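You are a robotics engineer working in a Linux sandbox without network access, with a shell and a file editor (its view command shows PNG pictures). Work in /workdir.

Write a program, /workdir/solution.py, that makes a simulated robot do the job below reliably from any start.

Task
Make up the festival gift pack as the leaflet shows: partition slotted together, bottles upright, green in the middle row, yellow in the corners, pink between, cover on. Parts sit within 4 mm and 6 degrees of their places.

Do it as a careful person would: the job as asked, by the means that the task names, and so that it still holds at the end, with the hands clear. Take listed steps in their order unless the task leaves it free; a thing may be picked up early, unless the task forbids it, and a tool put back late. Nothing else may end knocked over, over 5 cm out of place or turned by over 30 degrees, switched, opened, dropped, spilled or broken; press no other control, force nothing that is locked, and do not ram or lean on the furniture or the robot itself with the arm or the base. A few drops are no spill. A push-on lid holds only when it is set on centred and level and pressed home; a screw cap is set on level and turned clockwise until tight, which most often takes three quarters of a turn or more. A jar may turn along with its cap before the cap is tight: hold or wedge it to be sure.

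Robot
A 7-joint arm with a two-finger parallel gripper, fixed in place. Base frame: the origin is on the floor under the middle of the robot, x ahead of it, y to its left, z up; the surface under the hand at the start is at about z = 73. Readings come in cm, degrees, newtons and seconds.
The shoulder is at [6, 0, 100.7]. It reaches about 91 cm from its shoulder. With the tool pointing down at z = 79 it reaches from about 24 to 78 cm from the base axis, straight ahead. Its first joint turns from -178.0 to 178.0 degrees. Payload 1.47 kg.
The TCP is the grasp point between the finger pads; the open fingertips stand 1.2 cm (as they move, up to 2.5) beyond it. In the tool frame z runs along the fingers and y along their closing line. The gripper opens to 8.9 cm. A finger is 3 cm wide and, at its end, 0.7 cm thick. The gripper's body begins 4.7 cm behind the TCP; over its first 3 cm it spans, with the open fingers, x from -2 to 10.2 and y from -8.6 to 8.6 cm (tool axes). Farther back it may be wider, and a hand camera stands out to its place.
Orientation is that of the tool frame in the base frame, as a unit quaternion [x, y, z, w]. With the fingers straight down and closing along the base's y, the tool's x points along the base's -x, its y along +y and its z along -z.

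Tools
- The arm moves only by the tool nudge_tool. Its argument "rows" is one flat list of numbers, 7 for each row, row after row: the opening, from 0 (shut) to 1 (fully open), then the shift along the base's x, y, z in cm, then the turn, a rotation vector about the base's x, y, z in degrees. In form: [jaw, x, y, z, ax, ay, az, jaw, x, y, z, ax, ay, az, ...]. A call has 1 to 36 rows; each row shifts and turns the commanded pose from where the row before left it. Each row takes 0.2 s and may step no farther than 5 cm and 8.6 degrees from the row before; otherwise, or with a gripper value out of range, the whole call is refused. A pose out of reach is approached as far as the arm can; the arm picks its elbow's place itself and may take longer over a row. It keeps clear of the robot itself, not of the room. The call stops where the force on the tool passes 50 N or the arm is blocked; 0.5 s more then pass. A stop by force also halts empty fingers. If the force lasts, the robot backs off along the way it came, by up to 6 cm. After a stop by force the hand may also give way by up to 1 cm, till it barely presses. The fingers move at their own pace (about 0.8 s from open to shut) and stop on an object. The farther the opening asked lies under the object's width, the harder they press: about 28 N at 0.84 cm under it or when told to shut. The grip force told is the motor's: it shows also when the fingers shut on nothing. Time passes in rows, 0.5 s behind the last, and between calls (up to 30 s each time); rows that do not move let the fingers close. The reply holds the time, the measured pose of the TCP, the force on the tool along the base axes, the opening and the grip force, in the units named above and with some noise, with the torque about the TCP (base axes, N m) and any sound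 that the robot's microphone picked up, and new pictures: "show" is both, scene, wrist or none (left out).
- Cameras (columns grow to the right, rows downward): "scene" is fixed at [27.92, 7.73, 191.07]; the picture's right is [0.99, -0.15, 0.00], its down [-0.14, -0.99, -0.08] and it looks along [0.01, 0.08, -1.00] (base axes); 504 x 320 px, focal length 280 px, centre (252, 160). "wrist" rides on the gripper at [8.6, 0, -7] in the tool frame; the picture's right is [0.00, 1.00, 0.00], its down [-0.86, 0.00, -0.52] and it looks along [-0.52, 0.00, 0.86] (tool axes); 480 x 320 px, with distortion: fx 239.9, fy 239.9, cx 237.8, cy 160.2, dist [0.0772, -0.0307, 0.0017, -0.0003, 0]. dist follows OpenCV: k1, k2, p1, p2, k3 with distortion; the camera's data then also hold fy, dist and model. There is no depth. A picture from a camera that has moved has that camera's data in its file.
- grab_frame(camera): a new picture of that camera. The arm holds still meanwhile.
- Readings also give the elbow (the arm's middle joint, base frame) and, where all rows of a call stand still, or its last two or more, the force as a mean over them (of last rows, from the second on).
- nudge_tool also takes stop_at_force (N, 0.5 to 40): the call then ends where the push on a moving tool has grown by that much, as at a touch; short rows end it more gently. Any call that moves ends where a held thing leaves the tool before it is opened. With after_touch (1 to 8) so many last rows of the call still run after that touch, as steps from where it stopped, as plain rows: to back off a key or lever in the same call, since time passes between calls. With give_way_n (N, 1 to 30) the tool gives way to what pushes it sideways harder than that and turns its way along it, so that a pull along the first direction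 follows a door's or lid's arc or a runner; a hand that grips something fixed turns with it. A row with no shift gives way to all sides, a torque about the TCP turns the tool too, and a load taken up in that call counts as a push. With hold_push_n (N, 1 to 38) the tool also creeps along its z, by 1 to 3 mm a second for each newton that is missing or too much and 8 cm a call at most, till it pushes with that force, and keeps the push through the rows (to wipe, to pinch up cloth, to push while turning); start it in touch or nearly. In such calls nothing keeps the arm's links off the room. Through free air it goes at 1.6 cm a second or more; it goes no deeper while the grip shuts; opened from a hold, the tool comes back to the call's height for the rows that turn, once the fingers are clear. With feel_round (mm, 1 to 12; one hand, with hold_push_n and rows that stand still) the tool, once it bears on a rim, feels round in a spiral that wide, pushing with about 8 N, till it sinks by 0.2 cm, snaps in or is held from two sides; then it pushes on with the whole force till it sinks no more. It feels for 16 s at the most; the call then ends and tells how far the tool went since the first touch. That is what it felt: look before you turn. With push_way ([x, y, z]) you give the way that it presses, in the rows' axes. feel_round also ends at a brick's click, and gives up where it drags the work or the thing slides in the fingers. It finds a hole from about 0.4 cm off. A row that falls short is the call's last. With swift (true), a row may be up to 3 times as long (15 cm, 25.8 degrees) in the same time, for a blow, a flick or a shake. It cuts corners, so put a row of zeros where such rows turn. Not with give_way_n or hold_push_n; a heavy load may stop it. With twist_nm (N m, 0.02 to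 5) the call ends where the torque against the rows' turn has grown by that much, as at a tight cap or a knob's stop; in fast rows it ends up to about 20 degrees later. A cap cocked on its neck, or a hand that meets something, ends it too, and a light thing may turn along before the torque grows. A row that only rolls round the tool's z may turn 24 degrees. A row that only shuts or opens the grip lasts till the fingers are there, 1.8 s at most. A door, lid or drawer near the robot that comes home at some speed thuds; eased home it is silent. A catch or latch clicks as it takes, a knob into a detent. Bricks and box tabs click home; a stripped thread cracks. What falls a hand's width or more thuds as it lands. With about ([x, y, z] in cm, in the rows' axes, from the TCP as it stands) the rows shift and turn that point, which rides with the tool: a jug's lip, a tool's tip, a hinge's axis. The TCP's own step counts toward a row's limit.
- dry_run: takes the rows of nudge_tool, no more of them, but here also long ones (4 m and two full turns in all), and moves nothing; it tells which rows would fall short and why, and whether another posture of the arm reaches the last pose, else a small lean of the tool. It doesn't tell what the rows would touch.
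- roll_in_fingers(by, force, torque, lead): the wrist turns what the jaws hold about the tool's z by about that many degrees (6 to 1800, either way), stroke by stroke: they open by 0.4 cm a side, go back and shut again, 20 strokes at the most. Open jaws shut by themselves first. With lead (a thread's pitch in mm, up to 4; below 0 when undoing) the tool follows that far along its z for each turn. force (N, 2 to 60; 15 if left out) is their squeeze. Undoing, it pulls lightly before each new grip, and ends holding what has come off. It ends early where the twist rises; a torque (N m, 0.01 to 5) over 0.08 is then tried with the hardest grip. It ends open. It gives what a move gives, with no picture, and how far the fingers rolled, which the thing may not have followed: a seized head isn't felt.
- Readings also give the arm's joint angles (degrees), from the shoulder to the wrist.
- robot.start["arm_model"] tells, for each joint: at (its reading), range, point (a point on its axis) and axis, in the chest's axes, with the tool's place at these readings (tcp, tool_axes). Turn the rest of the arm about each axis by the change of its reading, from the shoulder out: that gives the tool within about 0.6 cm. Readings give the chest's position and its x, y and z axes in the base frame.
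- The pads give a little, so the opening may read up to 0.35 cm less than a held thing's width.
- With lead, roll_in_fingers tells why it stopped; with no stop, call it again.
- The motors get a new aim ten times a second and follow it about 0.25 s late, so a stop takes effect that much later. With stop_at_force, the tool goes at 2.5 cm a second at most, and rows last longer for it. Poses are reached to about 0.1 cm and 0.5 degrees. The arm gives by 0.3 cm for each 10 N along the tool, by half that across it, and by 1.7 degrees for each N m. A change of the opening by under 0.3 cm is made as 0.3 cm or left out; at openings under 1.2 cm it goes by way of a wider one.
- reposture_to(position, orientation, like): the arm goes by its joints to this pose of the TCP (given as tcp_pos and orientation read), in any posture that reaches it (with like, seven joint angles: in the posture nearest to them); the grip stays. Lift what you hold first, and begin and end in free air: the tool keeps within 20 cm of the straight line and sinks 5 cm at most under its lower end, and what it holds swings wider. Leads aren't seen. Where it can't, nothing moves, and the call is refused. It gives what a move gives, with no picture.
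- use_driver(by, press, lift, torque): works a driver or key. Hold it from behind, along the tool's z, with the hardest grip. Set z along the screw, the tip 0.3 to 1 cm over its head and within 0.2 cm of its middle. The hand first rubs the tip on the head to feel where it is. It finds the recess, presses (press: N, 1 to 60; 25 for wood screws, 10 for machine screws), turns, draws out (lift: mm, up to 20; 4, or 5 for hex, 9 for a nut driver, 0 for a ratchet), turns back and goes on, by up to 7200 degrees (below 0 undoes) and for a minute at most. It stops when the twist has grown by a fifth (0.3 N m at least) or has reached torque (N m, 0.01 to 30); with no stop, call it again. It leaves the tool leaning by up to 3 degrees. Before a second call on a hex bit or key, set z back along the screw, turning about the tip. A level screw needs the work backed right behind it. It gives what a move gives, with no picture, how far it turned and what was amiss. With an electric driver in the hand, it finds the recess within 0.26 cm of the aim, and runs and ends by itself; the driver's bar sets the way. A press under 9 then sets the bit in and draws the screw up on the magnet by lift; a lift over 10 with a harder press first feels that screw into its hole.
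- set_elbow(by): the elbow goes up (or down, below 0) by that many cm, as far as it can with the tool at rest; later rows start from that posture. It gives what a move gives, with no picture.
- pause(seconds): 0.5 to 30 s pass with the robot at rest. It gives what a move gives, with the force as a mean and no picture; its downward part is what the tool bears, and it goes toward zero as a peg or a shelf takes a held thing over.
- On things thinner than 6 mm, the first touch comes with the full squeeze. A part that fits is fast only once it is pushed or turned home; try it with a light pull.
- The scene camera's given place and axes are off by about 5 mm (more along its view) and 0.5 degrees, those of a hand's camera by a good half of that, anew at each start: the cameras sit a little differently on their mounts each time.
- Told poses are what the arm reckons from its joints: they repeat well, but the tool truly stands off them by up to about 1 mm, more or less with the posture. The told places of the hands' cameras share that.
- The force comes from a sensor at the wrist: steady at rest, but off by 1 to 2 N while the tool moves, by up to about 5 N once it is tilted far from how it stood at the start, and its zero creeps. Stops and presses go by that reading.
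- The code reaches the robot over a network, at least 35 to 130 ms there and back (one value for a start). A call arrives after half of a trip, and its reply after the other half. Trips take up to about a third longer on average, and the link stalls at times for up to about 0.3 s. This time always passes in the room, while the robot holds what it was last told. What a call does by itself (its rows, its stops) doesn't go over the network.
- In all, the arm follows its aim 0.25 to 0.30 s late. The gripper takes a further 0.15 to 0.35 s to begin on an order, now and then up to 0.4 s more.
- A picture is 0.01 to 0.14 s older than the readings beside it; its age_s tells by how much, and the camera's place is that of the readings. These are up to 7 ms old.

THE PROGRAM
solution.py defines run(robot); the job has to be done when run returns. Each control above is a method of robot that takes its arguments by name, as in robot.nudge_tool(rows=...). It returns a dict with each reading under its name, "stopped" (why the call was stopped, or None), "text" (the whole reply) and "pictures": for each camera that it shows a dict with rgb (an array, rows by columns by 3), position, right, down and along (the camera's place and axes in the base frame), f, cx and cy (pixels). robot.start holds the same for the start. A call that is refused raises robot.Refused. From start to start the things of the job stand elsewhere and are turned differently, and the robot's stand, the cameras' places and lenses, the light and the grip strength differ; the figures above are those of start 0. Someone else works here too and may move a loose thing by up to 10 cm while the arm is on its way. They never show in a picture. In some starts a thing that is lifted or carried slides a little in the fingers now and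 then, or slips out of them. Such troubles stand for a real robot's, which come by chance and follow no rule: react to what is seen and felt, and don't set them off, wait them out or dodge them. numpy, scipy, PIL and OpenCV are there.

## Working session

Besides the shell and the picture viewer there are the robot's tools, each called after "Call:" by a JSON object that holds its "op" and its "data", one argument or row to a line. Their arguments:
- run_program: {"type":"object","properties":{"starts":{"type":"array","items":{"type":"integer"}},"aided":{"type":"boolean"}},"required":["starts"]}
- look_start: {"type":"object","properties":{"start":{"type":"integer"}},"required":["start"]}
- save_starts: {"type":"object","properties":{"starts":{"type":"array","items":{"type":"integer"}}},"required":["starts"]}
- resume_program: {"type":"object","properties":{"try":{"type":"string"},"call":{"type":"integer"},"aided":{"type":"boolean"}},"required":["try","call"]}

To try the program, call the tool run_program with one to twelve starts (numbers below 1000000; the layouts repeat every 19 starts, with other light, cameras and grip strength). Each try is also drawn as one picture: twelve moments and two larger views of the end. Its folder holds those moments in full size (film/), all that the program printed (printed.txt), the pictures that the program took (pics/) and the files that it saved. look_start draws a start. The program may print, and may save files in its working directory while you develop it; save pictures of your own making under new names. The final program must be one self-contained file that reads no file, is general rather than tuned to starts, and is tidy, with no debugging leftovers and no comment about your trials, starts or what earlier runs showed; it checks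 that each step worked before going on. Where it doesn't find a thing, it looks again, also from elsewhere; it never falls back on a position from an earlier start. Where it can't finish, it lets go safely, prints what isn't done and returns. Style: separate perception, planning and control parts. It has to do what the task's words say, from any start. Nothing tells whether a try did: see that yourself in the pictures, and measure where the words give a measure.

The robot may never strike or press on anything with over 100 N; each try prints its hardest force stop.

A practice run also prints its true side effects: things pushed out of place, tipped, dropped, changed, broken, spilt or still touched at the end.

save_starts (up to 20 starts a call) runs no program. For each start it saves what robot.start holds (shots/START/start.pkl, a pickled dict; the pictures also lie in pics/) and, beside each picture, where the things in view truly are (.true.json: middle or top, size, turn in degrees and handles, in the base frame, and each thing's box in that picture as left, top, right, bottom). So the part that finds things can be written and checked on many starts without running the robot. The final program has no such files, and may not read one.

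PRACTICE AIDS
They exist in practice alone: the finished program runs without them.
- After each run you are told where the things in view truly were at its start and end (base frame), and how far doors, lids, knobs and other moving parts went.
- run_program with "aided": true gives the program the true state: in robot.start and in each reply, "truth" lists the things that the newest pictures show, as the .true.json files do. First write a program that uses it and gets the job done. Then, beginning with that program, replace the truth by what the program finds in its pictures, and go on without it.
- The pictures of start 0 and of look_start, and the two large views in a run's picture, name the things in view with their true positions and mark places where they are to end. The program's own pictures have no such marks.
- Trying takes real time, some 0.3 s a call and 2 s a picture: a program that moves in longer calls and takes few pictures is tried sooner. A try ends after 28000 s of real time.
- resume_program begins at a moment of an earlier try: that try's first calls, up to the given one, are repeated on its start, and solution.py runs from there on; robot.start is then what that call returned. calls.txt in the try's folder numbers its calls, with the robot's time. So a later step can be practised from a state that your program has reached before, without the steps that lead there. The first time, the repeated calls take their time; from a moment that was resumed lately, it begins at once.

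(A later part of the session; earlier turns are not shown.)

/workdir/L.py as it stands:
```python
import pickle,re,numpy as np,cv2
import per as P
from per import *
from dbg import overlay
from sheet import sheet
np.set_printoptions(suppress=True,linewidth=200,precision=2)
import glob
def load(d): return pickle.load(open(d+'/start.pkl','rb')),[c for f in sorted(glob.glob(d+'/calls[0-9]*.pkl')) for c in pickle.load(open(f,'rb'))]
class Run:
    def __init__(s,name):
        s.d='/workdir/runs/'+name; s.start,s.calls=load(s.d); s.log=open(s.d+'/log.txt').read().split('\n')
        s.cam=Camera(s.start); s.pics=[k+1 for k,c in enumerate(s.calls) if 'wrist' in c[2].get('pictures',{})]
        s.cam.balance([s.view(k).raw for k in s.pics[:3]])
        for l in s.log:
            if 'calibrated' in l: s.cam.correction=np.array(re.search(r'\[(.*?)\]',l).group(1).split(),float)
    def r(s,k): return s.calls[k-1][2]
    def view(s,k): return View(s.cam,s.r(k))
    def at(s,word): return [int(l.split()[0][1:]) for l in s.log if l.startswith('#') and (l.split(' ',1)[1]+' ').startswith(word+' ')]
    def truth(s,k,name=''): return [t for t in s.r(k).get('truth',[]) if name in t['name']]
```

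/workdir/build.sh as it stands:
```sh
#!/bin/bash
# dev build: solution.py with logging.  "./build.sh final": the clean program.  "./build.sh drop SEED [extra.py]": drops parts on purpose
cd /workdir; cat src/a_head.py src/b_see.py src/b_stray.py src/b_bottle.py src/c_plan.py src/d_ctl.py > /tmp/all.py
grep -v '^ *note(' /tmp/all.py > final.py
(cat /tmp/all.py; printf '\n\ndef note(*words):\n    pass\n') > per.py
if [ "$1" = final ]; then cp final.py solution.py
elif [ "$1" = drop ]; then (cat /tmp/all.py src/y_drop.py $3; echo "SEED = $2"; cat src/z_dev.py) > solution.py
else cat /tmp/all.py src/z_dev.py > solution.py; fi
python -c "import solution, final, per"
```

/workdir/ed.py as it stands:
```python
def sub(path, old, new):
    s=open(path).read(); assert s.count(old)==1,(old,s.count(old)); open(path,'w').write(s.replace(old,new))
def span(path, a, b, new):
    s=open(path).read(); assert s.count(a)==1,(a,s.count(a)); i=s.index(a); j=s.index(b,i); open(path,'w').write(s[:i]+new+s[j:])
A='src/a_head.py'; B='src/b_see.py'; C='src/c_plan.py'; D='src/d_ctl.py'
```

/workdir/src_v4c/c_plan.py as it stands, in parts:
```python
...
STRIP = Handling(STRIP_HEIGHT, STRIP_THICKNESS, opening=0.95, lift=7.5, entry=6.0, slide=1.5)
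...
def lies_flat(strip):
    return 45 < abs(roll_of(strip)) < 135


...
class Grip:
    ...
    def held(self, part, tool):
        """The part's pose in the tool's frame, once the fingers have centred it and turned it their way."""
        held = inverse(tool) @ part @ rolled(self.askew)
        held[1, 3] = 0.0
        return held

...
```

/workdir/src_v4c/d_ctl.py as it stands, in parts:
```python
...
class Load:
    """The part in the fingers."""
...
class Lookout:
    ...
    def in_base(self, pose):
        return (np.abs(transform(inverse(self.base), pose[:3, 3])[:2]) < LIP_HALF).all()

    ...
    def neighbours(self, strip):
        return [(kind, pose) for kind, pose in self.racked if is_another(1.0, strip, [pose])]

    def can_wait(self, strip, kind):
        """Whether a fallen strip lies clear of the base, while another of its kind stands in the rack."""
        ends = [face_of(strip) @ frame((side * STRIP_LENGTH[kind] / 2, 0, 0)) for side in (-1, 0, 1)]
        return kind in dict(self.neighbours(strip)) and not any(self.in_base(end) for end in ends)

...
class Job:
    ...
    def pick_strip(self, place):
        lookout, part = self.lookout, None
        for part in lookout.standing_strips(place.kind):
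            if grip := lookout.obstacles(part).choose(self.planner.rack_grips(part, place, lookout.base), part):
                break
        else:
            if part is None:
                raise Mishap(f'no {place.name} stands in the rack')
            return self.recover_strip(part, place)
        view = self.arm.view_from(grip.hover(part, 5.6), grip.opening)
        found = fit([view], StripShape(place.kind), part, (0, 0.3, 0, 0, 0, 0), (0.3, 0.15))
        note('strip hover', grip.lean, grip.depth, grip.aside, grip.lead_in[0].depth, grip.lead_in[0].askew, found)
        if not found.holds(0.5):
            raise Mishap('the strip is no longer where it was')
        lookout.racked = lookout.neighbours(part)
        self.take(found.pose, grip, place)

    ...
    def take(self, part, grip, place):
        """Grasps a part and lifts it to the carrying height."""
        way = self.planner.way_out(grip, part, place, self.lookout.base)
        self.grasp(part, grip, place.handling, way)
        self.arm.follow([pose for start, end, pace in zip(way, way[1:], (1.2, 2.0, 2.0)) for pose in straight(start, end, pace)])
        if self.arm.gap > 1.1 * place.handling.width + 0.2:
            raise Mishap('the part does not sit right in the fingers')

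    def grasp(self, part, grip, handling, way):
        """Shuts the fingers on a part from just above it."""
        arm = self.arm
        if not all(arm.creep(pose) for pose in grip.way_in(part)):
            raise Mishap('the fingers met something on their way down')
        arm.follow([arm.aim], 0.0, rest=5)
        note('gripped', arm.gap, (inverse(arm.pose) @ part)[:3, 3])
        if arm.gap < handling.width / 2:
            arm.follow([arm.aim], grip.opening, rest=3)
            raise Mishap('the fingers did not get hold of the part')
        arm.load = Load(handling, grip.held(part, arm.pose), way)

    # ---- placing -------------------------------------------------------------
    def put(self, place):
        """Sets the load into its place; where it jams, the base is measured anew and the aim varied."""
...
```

```bash
cd /workdir && cat > e_tmp.py <<'E'
from ed import *
sub(D,'''        lookout.racked = lookout.neighbours(part)
        self.take(found.pose, grip, place)''','''        self.take(found.pose, grip, place)''')
sub(D,'''        arm.load = Load(handling, grip.held(part, arm.pose), way)
''','''        arm.load = Load(handling, grip.held(part, arm.pose), way)
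        if handling is STRIP:
            self.lookout.racked = self.lookout.neighbours(part)
''')
sub(D,'''        """Whether a fallen strip lies clear of the base, while another of its kind stands in the rack."""''','''        """Whether a fallen strip lies low and clear of the base, while another of its kind stands in the rack."""''')
sub(D,"        return kind in dict(self.neighbours(strip)) and not any(self.in_base(end) for end in ends)",
"        return lies_flat(strip) and kind in dict(self.racked) and not any(self.in_base(end) for end in ends)")
E
python e_tmp.py && ./build.sh && cat endcheck.py | head -40
```

```text
"""dev: end errors from the truth in an aided run's last pictures"""
import sys,glob,os
from L import *
def check(name):
    R=Run(name); tr=R.r(len(R.calls)).get('truth',[])
    for k in R.pics[-2:]:
        for t in R.r(k).get('truth',[]):
            if not any(t['name']==u['name'] and np.linalg.norm(np.subtract(t['centre'],u['centre']))<.5 for u in tr): tr=tr+[t]
    b=[t for t in tr if 'base' in t['name']]
    if not b: return print(name,'no base')
    B=frame(b[0]['centre'],b[0]['yaw']); worst={}
    for t in tr:
        if t is b[0]: continue
        p=transform(inverse(B),t['centre']); key={'khus':'green','rose':'pink','mang':'yellow','long':'long','shor':'short','gift':'cover'}.get(t['name'][:4])
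        if not key: continue
        d=min(np.linalg.norm(p[:2]-pl.pose[:2,3]) for pl in leaflet() if pl.kind==key)
        w=worst.setdefault(key,[0,0,0]); w[0]+=1; w[1]=max(w[1],d); w[2]=max(w[2],t['tilt'])
    print(name,' '.join(f"{k}:{v[0]}/{v[1]:.2f}/{v[2]}" for k,v in worst.items()))
for d in sorted(glob.glob(f'/workdir/runs/{sys.argv[1]}_*')): check(os.path.basename(d))
```

Call:
{"op": "run_program", "data": {
  "starts": [60,61,62,63,64,65,66,67,68,69],
  "aided": true
}}

```text
start 60: the program ran to its end; ended at 827 s after 335 calls; force stops 0; side effects: none; picture: runs/049_start60/film.png
truly, at the start (base frame, cm): gift pack base middle [32.9, 51.5, 76.0], turned 107.0 degrees; gift pack cover middle [14.8, 80.3, 79.5], turned -39.0 degrees; long partition strip middle [6.6, 70.1, 76.8], turned -39.0 degrees; long partition strip middle [8.0, 71.9, 76.8], turned -39.0 degrees; short partition strip middle [2.3, 64.7, 76.8], turned -39.0 degrees; short partition strip middle [3.7, 66.5, 76.8], turned -39.0 degrees; short partition strip middle [5.2, 68.3, 76.8], turned -39.0 degrees; mango sherbet bottle middle [44.6, 20.2, 80.0], turned 20.0 degrees; rose sherbet bottle middle [50.6, 13.6, 80.0], turned 57.0 degrees; rose sherbet bottle middle [56.5, 18.4, 80.0], turned 39.0 degrees; mango sherbet bottle middle [51.4, 24.6, 80.0], turned 48.0 degrees; khus sherbet bottle middle [40.4, 26.0, 80.0], turned 12.0 degrees; khus sherbet bottle middle [46.3, 30.8, 80.0], turned 57.0 degrees; khus sherbet bottle middle [52.2, 35.6, 80.0], turned 39.0 degrees; khus sherbet bottle middle [56.5, 40.9, 80.0], turned -122.0 degrees; mango sherbet bottle middle [57.1, 31.4, 80.0], turned -140.0 degrees
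truly, at the end (base frame, cm): gift pack base middle [32.9, 51.5, 76.0], turned 107.0 degrees; gift pack cover middle [32.9, 51.5, 83.7], turned -72.0 degrees; long partition strip middle [30.3, 50.7, 76.8], turned -73.0 degrees; short partition strip middle [32.9, 51.5, 76.8], turned -163.0 degrees; short partition strip middle [34.5, 46.4, 76.8], turned -163.0 degrees; short partition strip middle [31.3, 56.6, 76.8], turned -163.0 degrees; mango sherbet bottle middle [25.5, 57.4, 80.0], turned 64.0 degrees; rose sherbet bottle middle [27.2, 52.4, 80.0], turned 108.0 degrees; rose sherbet bottle middle [37.2, 55.5, 80.0], turned 81.0 degrees; mango sherbet bottle middle [40.3, 45.4, 80.0], turned 72.0 degrees; khus sherbet bottle middle [35.2, 43.8, 80.0], turned 31.0 degrees; khus sherbet bottle middle [32.1, 54.1, 80.0], turned 85.0 degrees; khus sherbet bottle middle [33.7, 49.0, 80.0], turned 62.0 degrees; khus sherbet bottle middle [30.5, 59.1, 80.0], turned -93.0 degrees; mango sherbet bottle middle [35.6, 60.6, 80.0], turned -108.0 degrees; rose sherbet bottle middle [38.8, 50.5, 80.0], turned 56.0 degrees
The gift pack is made up.

start 61: the program ran to its end; ended at 993 s after 398 calls; force stops 0; side effects: none; picture: runs/049_start61/film.png
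truly, at the start (base frame, cm): gift pack base middle [30.3, 38.8, 76.0], turned -145.0 degrees; gift pack cover middle [18.5, 64.2, 79.5], turned -47.0 degrees; long partition strip middle [8.8, 55.4, 76.8], turned -47.0 degrees; long partition strip middle [10.5, 56.9, 76.8], turned -47.0 degrees; short partition strip middle [3.8, 50.7, 76.8], turned -47.0 degrees; short partition strip middle [5.4, 52.2, 76.8], turned -47.0 degrees; short partition strip middle [7.1, 53.8, 76.8], turned -47.0 degrees; mango sherbet bottle middle [53.8, -0.3, 80.0], turned 82.0 degrees; rose sherbet bottle middle [60.3, -4.9, 80.0], turned 73.0 degrees; rose sherbet bottle middle [64.7, 1.4, 80.0], turned 55.0 degrees; mango sherbet bottle middle [58.1, 5.9, 80.0], turned 64.0 degrees; khus sherbet bottle middle [47.2, 4.2, 80.0], turned 28.0 degrees; khus sherbet bottle middle [51.5, 10.5, 80.0], turned 73.0 degrees; khus sherbet bottle middle [55.8, 16.7, 80.0], turned 55.0 degrees; khus sherbet bottle middle [60.2, 23.0, 80.0], turned 37.0 degrees; mango sherbet bottle middle [62.4, 12.2, 80.0], turned 46.0 degrees
truly, at the end (base frame, cm): gift pack base middle [30.3, 38.8, 76.0], turned -145.0 degrees; gift pack cover middle [30.2, 38.7, 83.7], turned -145.0 degrees; long partition strip middle [28.8, 41.0, 76.8], turned -145.0 degrees; long partition strip middle [31.8, 36.7, 76.8], turned -145.0 degrees; short partition strip middle [34.6, 41.9, 76.8], turned -54.0 degrees; short partition strip middle [26.0, 35.7, 76.8], turned -54.0 degrees; mango sherbet bottle middle [39.8, 39.0, 80.0], turned 132.0 degrees; rose sherbet bottle middle [35.5, 36.0, 80.0], turned 129.0 degrees; rose sherbet bottle middle [31.1, 32.9, 80.0], turned 106.0 degrees; mango sherbet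 bottle middle [26.8, 29.9, 80.0], turned 115.0 degrees; khus sherbet bottle middle [36.7, 43.4, 80.0], turned 78.0 degrees; khus sherbet bottle middle [23.7, 34.1, 80.0], turned 123.0 degrees; khus sherbet bottle middle [28.1, 37.3, 80.0], turned 97.0 degrees; khus sherbet bottle middle [32.4, 40.3, 80.0], turned 71.0 degrees; mango sherbet bottle middle [20.7, 38.5, 80.0], turned 103.0 degrees; rose sherbet bottle middle [29.4, 44.6, 80.0], turned 93.0 degrees
long strip: the part slipped out of the fingers
long strip: the fingers could not take the fallen strip as it lay
The gift pack is made up.

start 62: the program ran to its end; ended at 826 s after 335 calls; force stops 0; side effects: none; picture: runs/049_start62/film.png
truly, at the start (base frame, cm): gift pack base middle [43.1, 45.7, 76.0], turned -143.0 degrees; gift pack cover middle [23.2, 69.7, 79.5], turned -44.0 degrees; long partition strip middle [14.1, 60.4, 76.8], turned -44.0 degrees; long partition strip middle [15.7, 62.0, 76.8], turned -44.0 degrees; short partition strip middle [9.2, 55.5, 76.8], turned -44.0 degrees; short partition strip middle [10.9, 57.1, 76.8], turned -44.0 degrees; short partition strip middle [12.5, 58.7, 76.8], turned -44.0 degrees; mango sherbet bottle middle [53.0, 16.7, 80.0], turned 76.0 degrees; rose sherbet bottle middle [58.4, 9.9, 80.0], turned 126.0 degrees; rose sherbet bottle middle [64.0, 17.1, 80.0], turned 49.0 degrees; mango sherbet bottle middle [58.0, 22.4, 80.0], turned 58.0 degrees; khus sherbet bottle middle [47.0, 22.0, 80.0], turned 22.0 degrees; khus sherbet bottle middle [52.0, 27.7, 80.0], turned 67.0 degrees; khus sherbet bottle middle [57.0, 33.4, 80.0], turned 49.0 degrees; khus sherbet bottle middle [62.0, 39.1, 80.0], turned 31.0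 degrees; mango sherbet bottle middle [63.0, 28.1, 80.0], turned 40.0 degrees
truly, at the end (base frame, cm): gift pack base middle [43.1, 45.7, 76.0], turned -143.0 degrees; gift pack cover middle [43.0, 45.6, 83.7], turned -143.0 degrees; long partition strip middle [41.6, 47.8, 76.8], turned -143.0 degrees; long partition strip middle [44.7, 43.5, 76.8], turned -143.0 degrees; short partition strip middle [43.2, 45.6, 76.8], turned -53.0 degrees; short partition strip middle [47.4, 48.8, 76.8], turned -53.0 degrees; short partition strip middle [38.9, 42.5, 76.8], turned -54.0 degrees; mango sherbet bottle middle [52.6, 46.1, 80.0], turned 100.0 degrees; rose sherbet bottle middle [48.4, 42.9, 80.0], turned 161.0 degrees; rose sherbet bottle middle [42.1, 51.5, 80.0], turned 87.0 degrees; mango sherbet bottle middle [46.3, 54.6, 80.0], turned 88.0 degrees; khus sherbet bottle middle [49.4, 50.3, 80.0], turned 43.0 degrees; khus sherbet bottle middle [45.2, 47.2, 80.0], turned 86.0 degrees; khus sherbet bottle middle [40.9, 44.0, 80.0], turned 67.0 degrees; khus sherbet bottle middle [36.7, 40.9, 80.0], turned 49.0 degrees; mango sherbet bottle middle [33.5, 45.2, 80.0], turned 72.0 degrees
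The gift pack is made up.

start 63: the program ran to its end; ended at 831 s after 333 calls; force stops 0; side effects: none; picture: runs/049_start63/film.png
truly, at the start (base frame, cm): gift pack base middle [33.3, 37.3, 76.0], turned 41.0 degrees; gift pack cover middle [15.6, 65.8, 79.5], turned -45.0 degrees; long partition strip middle [6.3, 56.6, 76.8], turned -45.0 degrees; long partition strip middle [7.9, 58.2, 76.8], turned -45.0 degrees; short partition strip middle [1.4, 51.7, 76.8], turned -45.0 degrees; short partition strip middle [3.0, 53.3, 76.8], turned -45.0 degrees; short partition strip middle [4.7, 55.0, 76.8], turned -45.0 degrees; mango sherbet bottle middle [47.6, 6.8, 80.0], turned 74.0 degrees; rose sherbet bottle middle [53.9, -0.4, 80.0], turned 155.0 degrees; rose sherbet bottle middle [58.6, 7.0, 80.0], turned 47.0 degrees; mango sherbet bottle middle [52.7, 12.4, 80.0], turned 56.0 degrees; khus sherbet bottle middle [41.7, 12.2, 80.0], turned 20.0 degrees; khus sherbet bottle middle [46.8, 17.8, 80.0], turned 65.0 degrees; khus sherbet bottle middle [51.9, 23.4, 80.0], turned 47.0 degrees; khus sherbet bottle middle [57.1, 29.0, 80.0], turned 29.0 degrees; mango sherbet bottle middle [57.8, 18.0, 80.0], turned 38.0 degrees
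truly, at the end (base frame, cm): gift pack base middle [33.3, 37.3, 76.0], turned 41.0 degrees; gift pack cover middle [33.3, 37.3, 83.7], turned -138.0 degrees; long partition strip middle [35.1, 35.2, 76.8], turned -139.0 degrees; short partition strip middle [33.3, 37.2, 76.8], turned -49.0 degrees; short partition strip middle [37.3, 40.7, 76.8], turned -49.0 degrees; short partition strip middle [29.3, 33.7, 76.8], turned -49.0 degrees; mango sherbet bottle middle [42.8, 38.6, 80.0], turned 111.0 degrees; rose sherbet bottle middle [38.8, 35.0, 80.0], turned -157.0 degrees; rose sherbet bottle middle [31.9, 43.0, 80.0], turned 99.0 degrees; mango sherbet bottle middle [35.8, 46.4, 80.0], turned 99.0 degrees; khus sherbet bottle middle [39.3, 42.6, 80.0], turned 53.0 degrees; khus sherbet bottle middle [35.2, 39.0, 80.0], turned 95.0 degrees; khus sherbet bottle middle [31.3, 35.5, 80.0], turned 75.0 degrees; khus sherbet bottle middle [27.4, 32.0, 80.0], turned 57.0 degrees; mango sherbet bottle middle [23.9, 36.0, 80.0], turned 84.0 degrees; rose sherbet bottle middle [27.9, 39.5, 80.0], turned 78.0 degrees
The gift pack is made up.

start 64: the program ran to its end; ended at 889 s after 345 calls; force stops 0; side effects: none; picture: runs/049_start64/film.png
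truly, at the start (base frame, cm): gift pack base middle [40.9, 34.5, 76.0], turned -134.0 degrees; gift pack cover middle [28.0, 64.9, 79.5], turned -63.0 degrees; long partition strip middle [16.3, 58.9, 76.8], turned -63.0 degrees; long partition strip middle [18.4, 60.0, 76.8], turned -63.0 degrees; short partition strip middle [10.2, 55.8, 76.8], turned -63.0 degrees; short partition strip middle [12.3, 56.8, 76.8], turned -63.0 degrees; short partition strip middle [14.3, 57.9, 76.8], turned -63.0 degrees; mango sherbet bottle middle [57.6, 4.7, 80.0], turned -44.0 degrees; rose sherbet bottle middle [63.5, 0.8, 80.0], turned 59.0 degrees; rose sherbet bottle middle [69.3, 5.8, 80.0], turned 41.0 degrees; mango sherbet bottle middle [64.0, 11.9, 80.0], turned 50.0 degrees; khus sherbet bottle middle [53.0, 12.9, 80.0], turned 14.0 degrees; khus sherbet bottle middle [58.7, 17.9, 80.0], turned 59.0 degrees; khus sherbet bottle middle [64.5, 22.9, 80.0], turned 41.0 degrees; khus sherbet bottle middle [70.2, 27.9, 80.0], turned 23.0 degrees; mango sherbet bottle middle [69.7, 16.9, 80.0], turned 32.0 degrees
truly, at the end (base frame, cm): gift pack base middle [40.9, 34.6, 76.0], turned -134.0 degrees; gift pack cover middle [40.9, 34.5, 83.7], turned -133.0 degrees; long partition strip middle [39.0, 36.4, 76.8], turned -134.0 degrees; long partition strip middle [42.8, 32.8, 76.8], turned -134.0 degrees; short partition strip middle [40.9, 34.6, 76.8], turned 136.0 degrees; short partition strip middle [44.6, 38.4, 76.8], turned 136.0 degrees; short partition strip middle [37.2, 30.8, 76.8], turned 137.0 degrees; mango sherbet bottle middle [39.2, 25.1, 80.0], turned -11.0 degrees; rose sherbet bottle middle [39.0, 40.1, 80.0], turned 110.0 degrees; rose sherbet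 bottle middle [35.1, 36.1, 80.0], turned 87.0 degrees; mango sherbet bottle middle [31.5, 32.4, 80.0], turned 90.0 degrees; khus sherbet bottle middle [42.6, 36.5, 80.0], turned 43.0 degrees; khus sherbet bottle middle [39.1, 32.7, 80.0], turned 85.0 degrees; khus sherbet bottle middle [35.4, 28.8, 80.0], turned 64.0 degrees; khus sherbet bottle middle [46.4, 40.3, 80.0], turned 45.0 degrees; mango sherbet bottle middle [42.6, 44.0, 80.0], turned 67.0 degrees
The gift pack is made up.

start 65: the program ran to its end; ended at 830 s after 334 calls; force stops 0; side effects: none; picture: runs/049_start65/film.png
truly, at the start (base frame, cm): gift pack base middle [56.9, 15.6, 76.0], turned -16.0 degrees; gift pack cover middle [61.3, 47.9, 79.5], turned 79.0 degrees; long partition strip middle [47.6, 46.3, 76.8], turned -102.0 degrees; long partition strip middle [49.9, 45.8, 76.8], turned -102.0 degrees; short partition strip middle [40.9, 47.7, 76.8], turned -102.0 degrees; short partition strip middle [43.1, 47.2, 76.8], turned -102.0 degrees; short partition strip middle [45.4, 46.7, 76.8], turned -102.0 degrees; mango sherbet bottle middle [41.8, -11.6, 80.0], turned 20.0 degrees; rose sherbet bottle middle [40.9, -19.6, 80.0], turned 11.0 degrees; rose sherbet bottle middle [48.5, -20.5, 80.0], turned -7.0 degrees; mango sherbet bottle middle [49.4, -12.5, 80.0], turned 2.0 degrees; khus sherbet bottle middle [42.8, -3.7, 80.0], turned -34.0 degrees; khus sherbet bottle middle [50.3, -4.6, 80.0], turned 11.0 degrees; khus sherbet bottle middle [57.9, -5.4, 80.0], turned -7.0 degrees; khus sherbet bottle middle [65.4, -6.3, 80.0], turned -25.0 degrees; mango sherbet bottle middle [56.9, -13.4, 80.0], turned -16.0 degrees
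truly, at the end (base frame, cm): gift pack base middle [56.9, 15.6, 76.0], turned -16.0 degrees; gift pack cover middle [56.8, 15.6, 83.7], turned -16.0 degrees; long partition strip middle [57.7, 18.1, 76.8], turned 164.0 degrees; long partition strip middle [56.2, 13.0, 76.8], turned 164.0 degrees; short partition strip middle [56.9, 15.6, 76.8], turned -106.0 degrees; short partition strip middle [62.0, 14.0, 76.8], turned -106.0 degrees; short partition strip middle [51.8, 17.0, 76.8], turned -106.0 degrees; mango sherbet bottle middle [63.0, 8.3, 80.0], turned 47.0 degrees; rose sherbet bottle middle [58.0, 9.7, 80.0], turned 53.0 degrees; rose sherbet bottle middle [55.8, 21.4, 80.0], turned 43.0 degrees; mango sherbet bottle middle [50.7, 22.9, 80.0], turned 46.0 degrees; khus sherbet bottle middle [64.5, 13.4, 80.0], turned -15.0 degrees; khus sherbet bottle middle [59.5, 14.9, 80.0], turned 33.0 degrees; khus sherbet bottle middle [54.3, 16.4, 80.0], turned 18.0 degrees; khus sherbet bottle middle [49.4, 17.9, 80.0], turned 4.0 degrees; mango sherbet bottle middle [66.0, 18.5, 80.0], turned 16.0 degrees
The gift pack is made up.

start 66: the program ran to its end; ended at 818 s after 336 calls; force stops 0; side effects: none; picture: runs/049_start66/film.png
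truly, at the start (base frame, cm): gift pack base middle [28.6, 41.9, 76.0], turned -51.0 degrees; gift pack cover middle [16.9, 72.5, 79.5], turned -42.0 degrees; long partition strip middle [8.1, 62.8, 76.8], turned -42.0 degrees; long partition strip middle [9.7, 64.5, 76.8], turned -42.0 degrees; short partition strip middle [3.5, 57.7, 76.8], turned -42.0 degrees; short partition strip middle [5.0, 59.4, 76.8], turned -42.0 degrees; short partition strip middle [6.6, 61.1, 76.8], turned -42.0 degrees; mango sherbet bottle middle [44.5, 17.3, 80.0], turned 74.0 degrees; rose sherbet bottle middle [49.9, 9.5, 80.0], turned 9.0 degrees; rose sherbet bottle middle [55.5, 17.3, 80.0], turned 47.0 degrees; mango sherbet bottle middle [49.7, 22.8, 80.0], turned 56.0 degrees; khus sherbet bottle middle [38.7, 22.8, 80.0], turned 20.0 degrees; khus sherbet bottle middle [43.9, 28.3, 80.0], turned 65.0 degrees; khus sherbet bottle middle [49.1, 33.8, 80.0], turned 47.0 degrees; khus sherbet bottle middle [54.3, 39.4, 80.0], turned 29.0 degrees; mango sherbet bottle middle [54.9, 28.3, 80.0], turned 38.0 degrees
truly, at the end (base frame, cm): gift pack base middle [28.5, 41.9, 76.0], turned -51.0 degrees; gift pack cover middle [28.5, 41.9, 83.7], turned -51.0 degrees; long partition strip middle [26.4, 40.3, 76.8], turned -51.0 degrees; short partition strip middle [31.8, 37.8, 76.8], turned -141.0 degrees; short partition strip middle [25.1, 46.1, 76.8], turned -141.0 degrees; mango sherbet bottle middle [37.6, 39.0, 80.0], turned 101.0 degrees; rose sherbet bottle middle [22.7, 40.6, 80.0], turned 64.0 degrees; rose sherbet bottle middle [31.0, 47.3, 80.0], turned 90.0 degrees; mango sherbet bottle middle [27.7, 51.5, 80.0], turned 95.0 degrees; khus sherbet bottle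 middle [30.2, 39.8, 80.0], turned 44.0 degrees; khus sherbet bottle middle [26.9, 43.9, 80.0], turned 93.0 degrees; khus sherbet bottle middle [23.5, 48.1, 80.0], turned 79.0 degrees; khus sherbet bottle middle [33.5, 35.7, 80.0], turned 42.0 degrees; mango sherbet bottle middle [19.5, 44.7, 80.0], turned 82.0 degrees; rose sherbet bottle middle [34.3, 43.1, 80.0], turned 63.0 degrees; rose sherbet bottle middle [26.1, 36.5, 80.0], turned 110.0 degrees
The gift pack is made up.

start 67: the program ran to its end; ended at 831 s after 333 calls; force stops 0; side effects: none; picture: runs/049_start67/film.png
truly, at the start (base frame, cm): gift pack base middle [32.2, 34.4, 76.0], turned -51.0 degrees; gift pack cover middle [15.1, 64.0, 79.5], turned -42.0 degrees; long partition strip middle [6.4, 54.2, 76.8], turned -42.0 degrees; long partition strip middle [7.9, 55.9, 76.8], turned -42.0 degrees; short partition strip middle [1.8, 49.1, 76.8], turned -42.0 degrees; short partition strip middle [3.3, 50.8, 76.8], turned -42.0 degrees; short partition strip middle [4.8, 52.5, 76.8], turned -42.0 degrees; mango sherbet bottle middle [44.7, 3.4, 80.0], turned 157.0 degrees; rose sherbet bottle middle [51.3, -0.2, 80.0], turned 65.0 degrees; rose sherbet bottle middle [56.5, 5.3, 80.0], turned 47.0 degrees; mango sherbet bottle middle [50.6, 10.8, 80.0], turned 56.0 degrees; khus sherbet bottle middle [38.3, 10.7, 80.0], turned 43.0 degrees; khus sherbet bottle middle [44.8, 16.3, 80.0], turned 65.0 degrees; khus sherbet bottle middle [50.0, 21.8, 80.0], turned 47.0 degrees; khus sherbet bottle middle [55.2, 27.3, 80.0], turned 29.0 degrees; mango sherbet bottle middle [55.8, 16.3, 80.0], turned 38.0 degrees
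truly, at the end (base frame, cm): gift pack base middle [32.2, 34.4, 76.0], turned -51.0 degrees; gift pack cover middle [32.2, 34.2, 83.7], turned -51.0 degrees; long partition strip middle [30.2, 32.7, 76.8], turned -51.0 degrees; short partition strip middle [32.3, 34.3, 76.8], turned -142.0 degrees; short partition strip middle [35.6, 30.1, 76.8], turned -142.0 degrees; short partition strip middle [29.0, 38.4, 76.8], turned -141.0 degrees; mango sherbet bottle middle [33.1, 24.8, 80.0], turned -166.0 degrees; rose sherbet bottle middle [29.8, 28.9, 80.0], turned 115.0 degrees; rose sherbet bottle middle [38.1, 35.5, 80.0], turned 89.0 degrees; mango sherbet bottle middle [41.4, 31.5, 80.0], turned 84.0 degrees; khus sherbet bottle middle [37.4, 28.1, 80.0], turned 67.0 degrees; khus sherbet bottle middle [33.9, 32.2, 80.0], turned 92.0 degrees; khus sherbet bottle middle [30.6, 36.4, 80.0], turned 76.0 degrees; khus sherbet bottle middle [27.4, 40.6, 80.0], turned 62.0 degrees; mango sherbet bottle middle [31.5, 43.8, 80.0], turned 80.0 degrees; rose sherbet bottle middle [34.8, 39.6, 80.0], turned 72.0 degrees
The gift pack is made up.

start 68: the program ran to its end; ended at 876 s after 338 calls; force stops 0; side effects: none; picture: runs/049_start68/film.png
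truly, at the start (base frame, cm): gift pack base middle [34.8, 30.1, 76.0], turned 4.0 degrees; gift pack cover middle [22.2, 59.7, 79.5], turned -43.0 degrees; long partition strip middle [13.2, 50.1, 76.8], turned -43.0 degrees; long partition strip middle [14.8, 51.8, 76.8], turned -43.0 degrees; short partition strip middle [8.5, 45.1, 76.8], turned -43.0 degrees; short partition strip middle [10.1, 46.8, 76.8], turned -43.0 degrees; short partition strip middle [11.7, 48.5, 76.8], turned -43.0 degrees; mango sherbet bottle middle [55.1, -2.1, 80.0], turned -60.0 degrees; rose sherbet bottle middle [64.1, -8.8, 80.0], turned 49.0 degrees; rose sherbet bottle middle [68.3, -2.2, 80.0], turned 46.0 degrees; mango sherbet bottle middle [62.6, 3.4, 80.0], turned 55.0 degrees; khus sherbet bottle middle [50.1, 3.1, 80.0], turned 121.0 degrees; khus sherbet bottle middle [56.9, 9.0, 80.0], turned 64.0 degrees; khus sherbet bottle middle [62.2, 14.4, 80.0], turned 46.0 degrees; khus sherbet bottle middle [67.5, 19.8, 80.0], turned 28.0 degrees; mango sherbet bottle middle [67.9, 8.8, 80.0], turned 37.0 degrees
truly, at the end (base frame, cm): gift pack base middle [34.8, 30.1, 76.0], turned 4.0 degrees; gift pack cover middle [34.7, 30.0, 83.7], turned 4.0 degrees; long partition strip middle [34.9, 27.4, 76.8], turned -176.0 degrees; short partition strip middle [40.0, 30.5, 76.8], turned -86.0 degrees; short partition strip middle [29.5, 29.7, 76.8], turned -86.0 degrees; mango sherbet bottle middle [26.2, 34.7, 80.0], turned 3.0 degrees; rose sherbet bottle middle [32.4, 24.6, 80.0], turned 102.0 degrees; rose sherbet bottle middle [31.7, 35.2, 80.0], turned 102.0 degrees; mango sherbet bottle middle [42.3, 36.0, 80.0], turned 96.0 degrees; khus sherbet bottle middle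 [37.3, 30.3, 80.0], turned 161.0 degrees; khus sherbet bottle middle [32.0, 29.9, 80.0], turned 103.0 degrees; khus sherbet bottle middle [26.6, 29.4, 80.0], turned 86.0 degrees; khus sherbet bottle middle [42.6, 30.7, 80.0], turned 50.0 degrees; mango sherbet bottle middle [27.1, 24.3, 80.0], turned 78.0 degrees; rose sherbet bottle middle [36.8, 35.5, 80.0], turned 75.0 degrees; rose sherbet bottle middle [37.7, 25.0, 80.0], turned 104.0 degrees
The gift pack is made up.

start 69: the program ran to its end; ended at 889 s after 370 calls; force stops 0; side effects: none; picture: runs/049_start69/film.png
truly, at the start (base frame, cm): gift pack base middle [35.6, 47.2, 76.0], turned -163.0 degrees; gift pack cover middle [21.2, 74.5, 79.5], turned -50.0 degrees; long partition strip middle [11.2, 66.1, 76.8], turned -50.0 degrees; long partition strip middle [13.0, 67.5, 76.8], turned -50.0 degrees; short partition strip middle [5.9, 61.6, 76.8], turned -50.0 degrees; short partition strip middle [7.7, 63.1, 76.8], turned -50.0 degrees; short partition strip middle [9.4, 64.6, 76.8], turned -50.0 degrees; mango sherbet bottle middle [45.9, 17.7, 80.0], turned 81.0 degrees; rose sherbet bottle middle [52.4, 10.6, 80.0], turned -129.0 degrees; rose sherbet bottle middle [58.4, 17.2, 80.0], turned 38.0 degrees; mango sherbet bottle middle [53.5, 23.5, 80.0], turned 47.0 degrees; khus sherbet bottle middle [42.6, 25.1, 80.0], turned 11.0 degrees; khus sherbet bottle middle [48.6, 29.8, 80.0], turned 56.0 degrees; khus sherbet bottle middle [54.6, 34.5, 80.0], turned 38.0 degrees; khus sherbet bottle middle [60.6, 39.1, 80.0], turned 20.0 degrees; mango sherbet bottle middle [59.5, 28.2, 80.0], turned 29.0 degrees
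truly, at the end (base frame, cm): gift pack base middle [35.6, 47.2, 76.0], turned -163.0 degrees; gift pack cover middle [35.6, 47.1, 83.7], turned 17.0 degrees; long partition strip middle [34.8, 49.7, 76.8], turned -163.0 degrees; long partition strip middle [36.4, 44.6, 76.8], turned -163.0 degrees; short partition strip middle [35.6, 47.1, 76.8], turned -73.0 degrees; short partition strip middle [40.7, 48.7, 76.8], turned -73.0 degrees; short partition strip middle [30.5, 45.6, 76.8], turned -73.0 degrees; mango sherbet bottle middle [29.4, 39.8, 80.0], turned 116.0 degrees; rose sherbet bottle middle [34.6, 41.2, 80.0], turned -83.0 degrees; rose sherbet bottle middle [31.5, 51.4, 80.0], turned 83.0 degrees; mango sherbet bottle middle [26.3, 49.8, 80.0], turned 88.0 degrees; khus sherbet bottle middle [27.9, 44.9, 80.0], turned 40.0 degrees; khus sherbet bottle middle [33.1, 46.4, 80.0], turned 81.0 degrees; khus sherbet bottle middle [38.0, 47.8, 80.0], turned 58.0 degrees; khus sherbet bottle middle [43.1, 49.3, 80.0], turned 37.0 degrees; mango sherbet bottle middle [41.7, 54.4, 80.0], turned 58.0 degrees
pink bottle: the part slipped out of the fingers
yellow bottle: the part slipped out of the fingers
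The gift pack is made up.
```

```bash
cd /workdir && python endcheck.py 049; cp -r src src_v5a
```

```text
049_start60 cover:1/0.00/0 long:2/0.07/0 short:3/0.06/0 yellow:3/0.15/0 pink:2/0.17/0 green:4/0.10/0
049_start61 cover:1/0.14/0 long:2/0.07/0 short:3/0.07/0 yellow:3/0.09/0 pink:2/0.08/0 green:4/0.17/0
049_start62 cover:1/0.14/0 long:2/0.10/0 short:3/0.14/0 yellow:3/0.16/0 pink:2/0.16/0 green:4/0.19/0
049_start63 cover:1/0.00/0 long:2/0.12/0 short:3/0.12/0 yellow:3/0.12/0 pink:2/0.09/0 green:4/0.13/0
049_start64 cover:1/0.10/0 long:2/0.04/0 short:3/0.02/0 yellow:3/0.18/0 pink:2/0.31/0 green:4/0.14/0
049_start65 cover:1/0.10/0 long:2/0.08/0 short:3/0.14/0 yellow:3/0.08/0 pink:2/0.08/0 green:4/0.18/0
049_start66 cover:1/0.00/0 long:2/0.08/0 short:3/0.10/0 yellow:3/0.13/0 pink:2/0.05/0 green:4/0.09/0
049_start67 cover:1/0.20/0 long:2/0.16/0 short:3/0.19/0 yellow:3/0.22/0 pink:2/0.21/0 green:4/0.23/0
049_start68 cover:1/0.14/0 long:2/0.12/0 short:3/0.10/0 yellow:3/0.33/0 pink:2/0.13/0 green:4/0.31/0
049_start69 cover:1/0.10/0 long:2/0.07/0 short:3/0.10/1 yellow:3/0.21/0 pink:2/0.16/0 green:4/0.25/0
```

```bash
cd /workdir; ls; wc -l src/*; cat build.sh
```

```text
L.py
build.sh
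cl.py
crop.py
dbg.py
e1.py
e2.py
e3.py
e4.py
e5.py
e_tmp.py
ed.py
endcheck.py
final.py
g1.py
g2.py
g3.py
lg.py
lg2.sh
mont.py
moved.py
moves.py
p1.py
per.py
pics
proto.py
rep.py
replay.py
runs
sheet.py
shots
show.py
solution.py
src
src_v1
src_v2
src_v3a
src_v3b
src_v3c
src_v3pre
src_v4a
src_v4b
src_v4c
src_v5a
start0
states
t0.py
t1.py
t2.py
t20.py
t21.py
t22.py
t23.py
t24.py
t25.py
t26.py
t27.py
t28.py
t29.py
t3.py
t30.py
t31.py
t32.py
t33.py
t34.py
t4.py
t40.py
t41.py
t42.py
t5.py
t50.py
t51.py
t52.py
t53.py
t54.py
t55.py
t56.py
t57.py
t58.py
t6.py
t60.py
t61.py
t62.py
t63.py
t64.py
t65.py
t66.py
t67.py
t7.py
t70.py
t71.py
t72.py
t73.py
t8.py
t80.py
t81.py
t82.py
t83.py
t84.py
t85.py
t86.py
t87.py
t88.py
t89.py
t9.py
t90.py
t91.py
t92.py
t93.py
t94.py
t95.py
t96.py
t97.py
v
x0.npy
x1.npy
xlib.py
   172 src/a_head.py
    65 src/b_bottle.py
   545 src/b_see.py
   196 src/b_stray.py
   528 src/c_plan.py
   960 src/d_ctl.py
     8 src/x_bot.py
    18 src/x_cov.py
     8 src/x_exp.py
    34 src/y_drop.py
    38 src/z_dev.py
  2572 total
#!/bin/bash
# dev build: solution.py with logging.  "./build.sh final": the clean program.  "./build.sh drop SEED [extra.py]": drops parts on purpose
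cd /workdir; cat src/a_head.py src/b_see.py src/b_stray.py src/b_bottle.py src/c_plan.py src/d_ctl.py > /tmp/all.py
grep -v '^ *note(' /tmp/all.py > final.py
(cat /tmp/all.py; printf '\n\ndef note(*words):\n    pass\n') > per.py
if [ "$1" = final ]; then cp final.py solution.py
elif [ "$1" = drop ]; then (cat /tmp/all.py src/y_drop.py $3; echo "SEED = $2"; cat src/z_dev.py) > solution.py
else cat /tmp/all.py src/z_dev.py > solution.py; fi
python -c "import solution, final, per"
```

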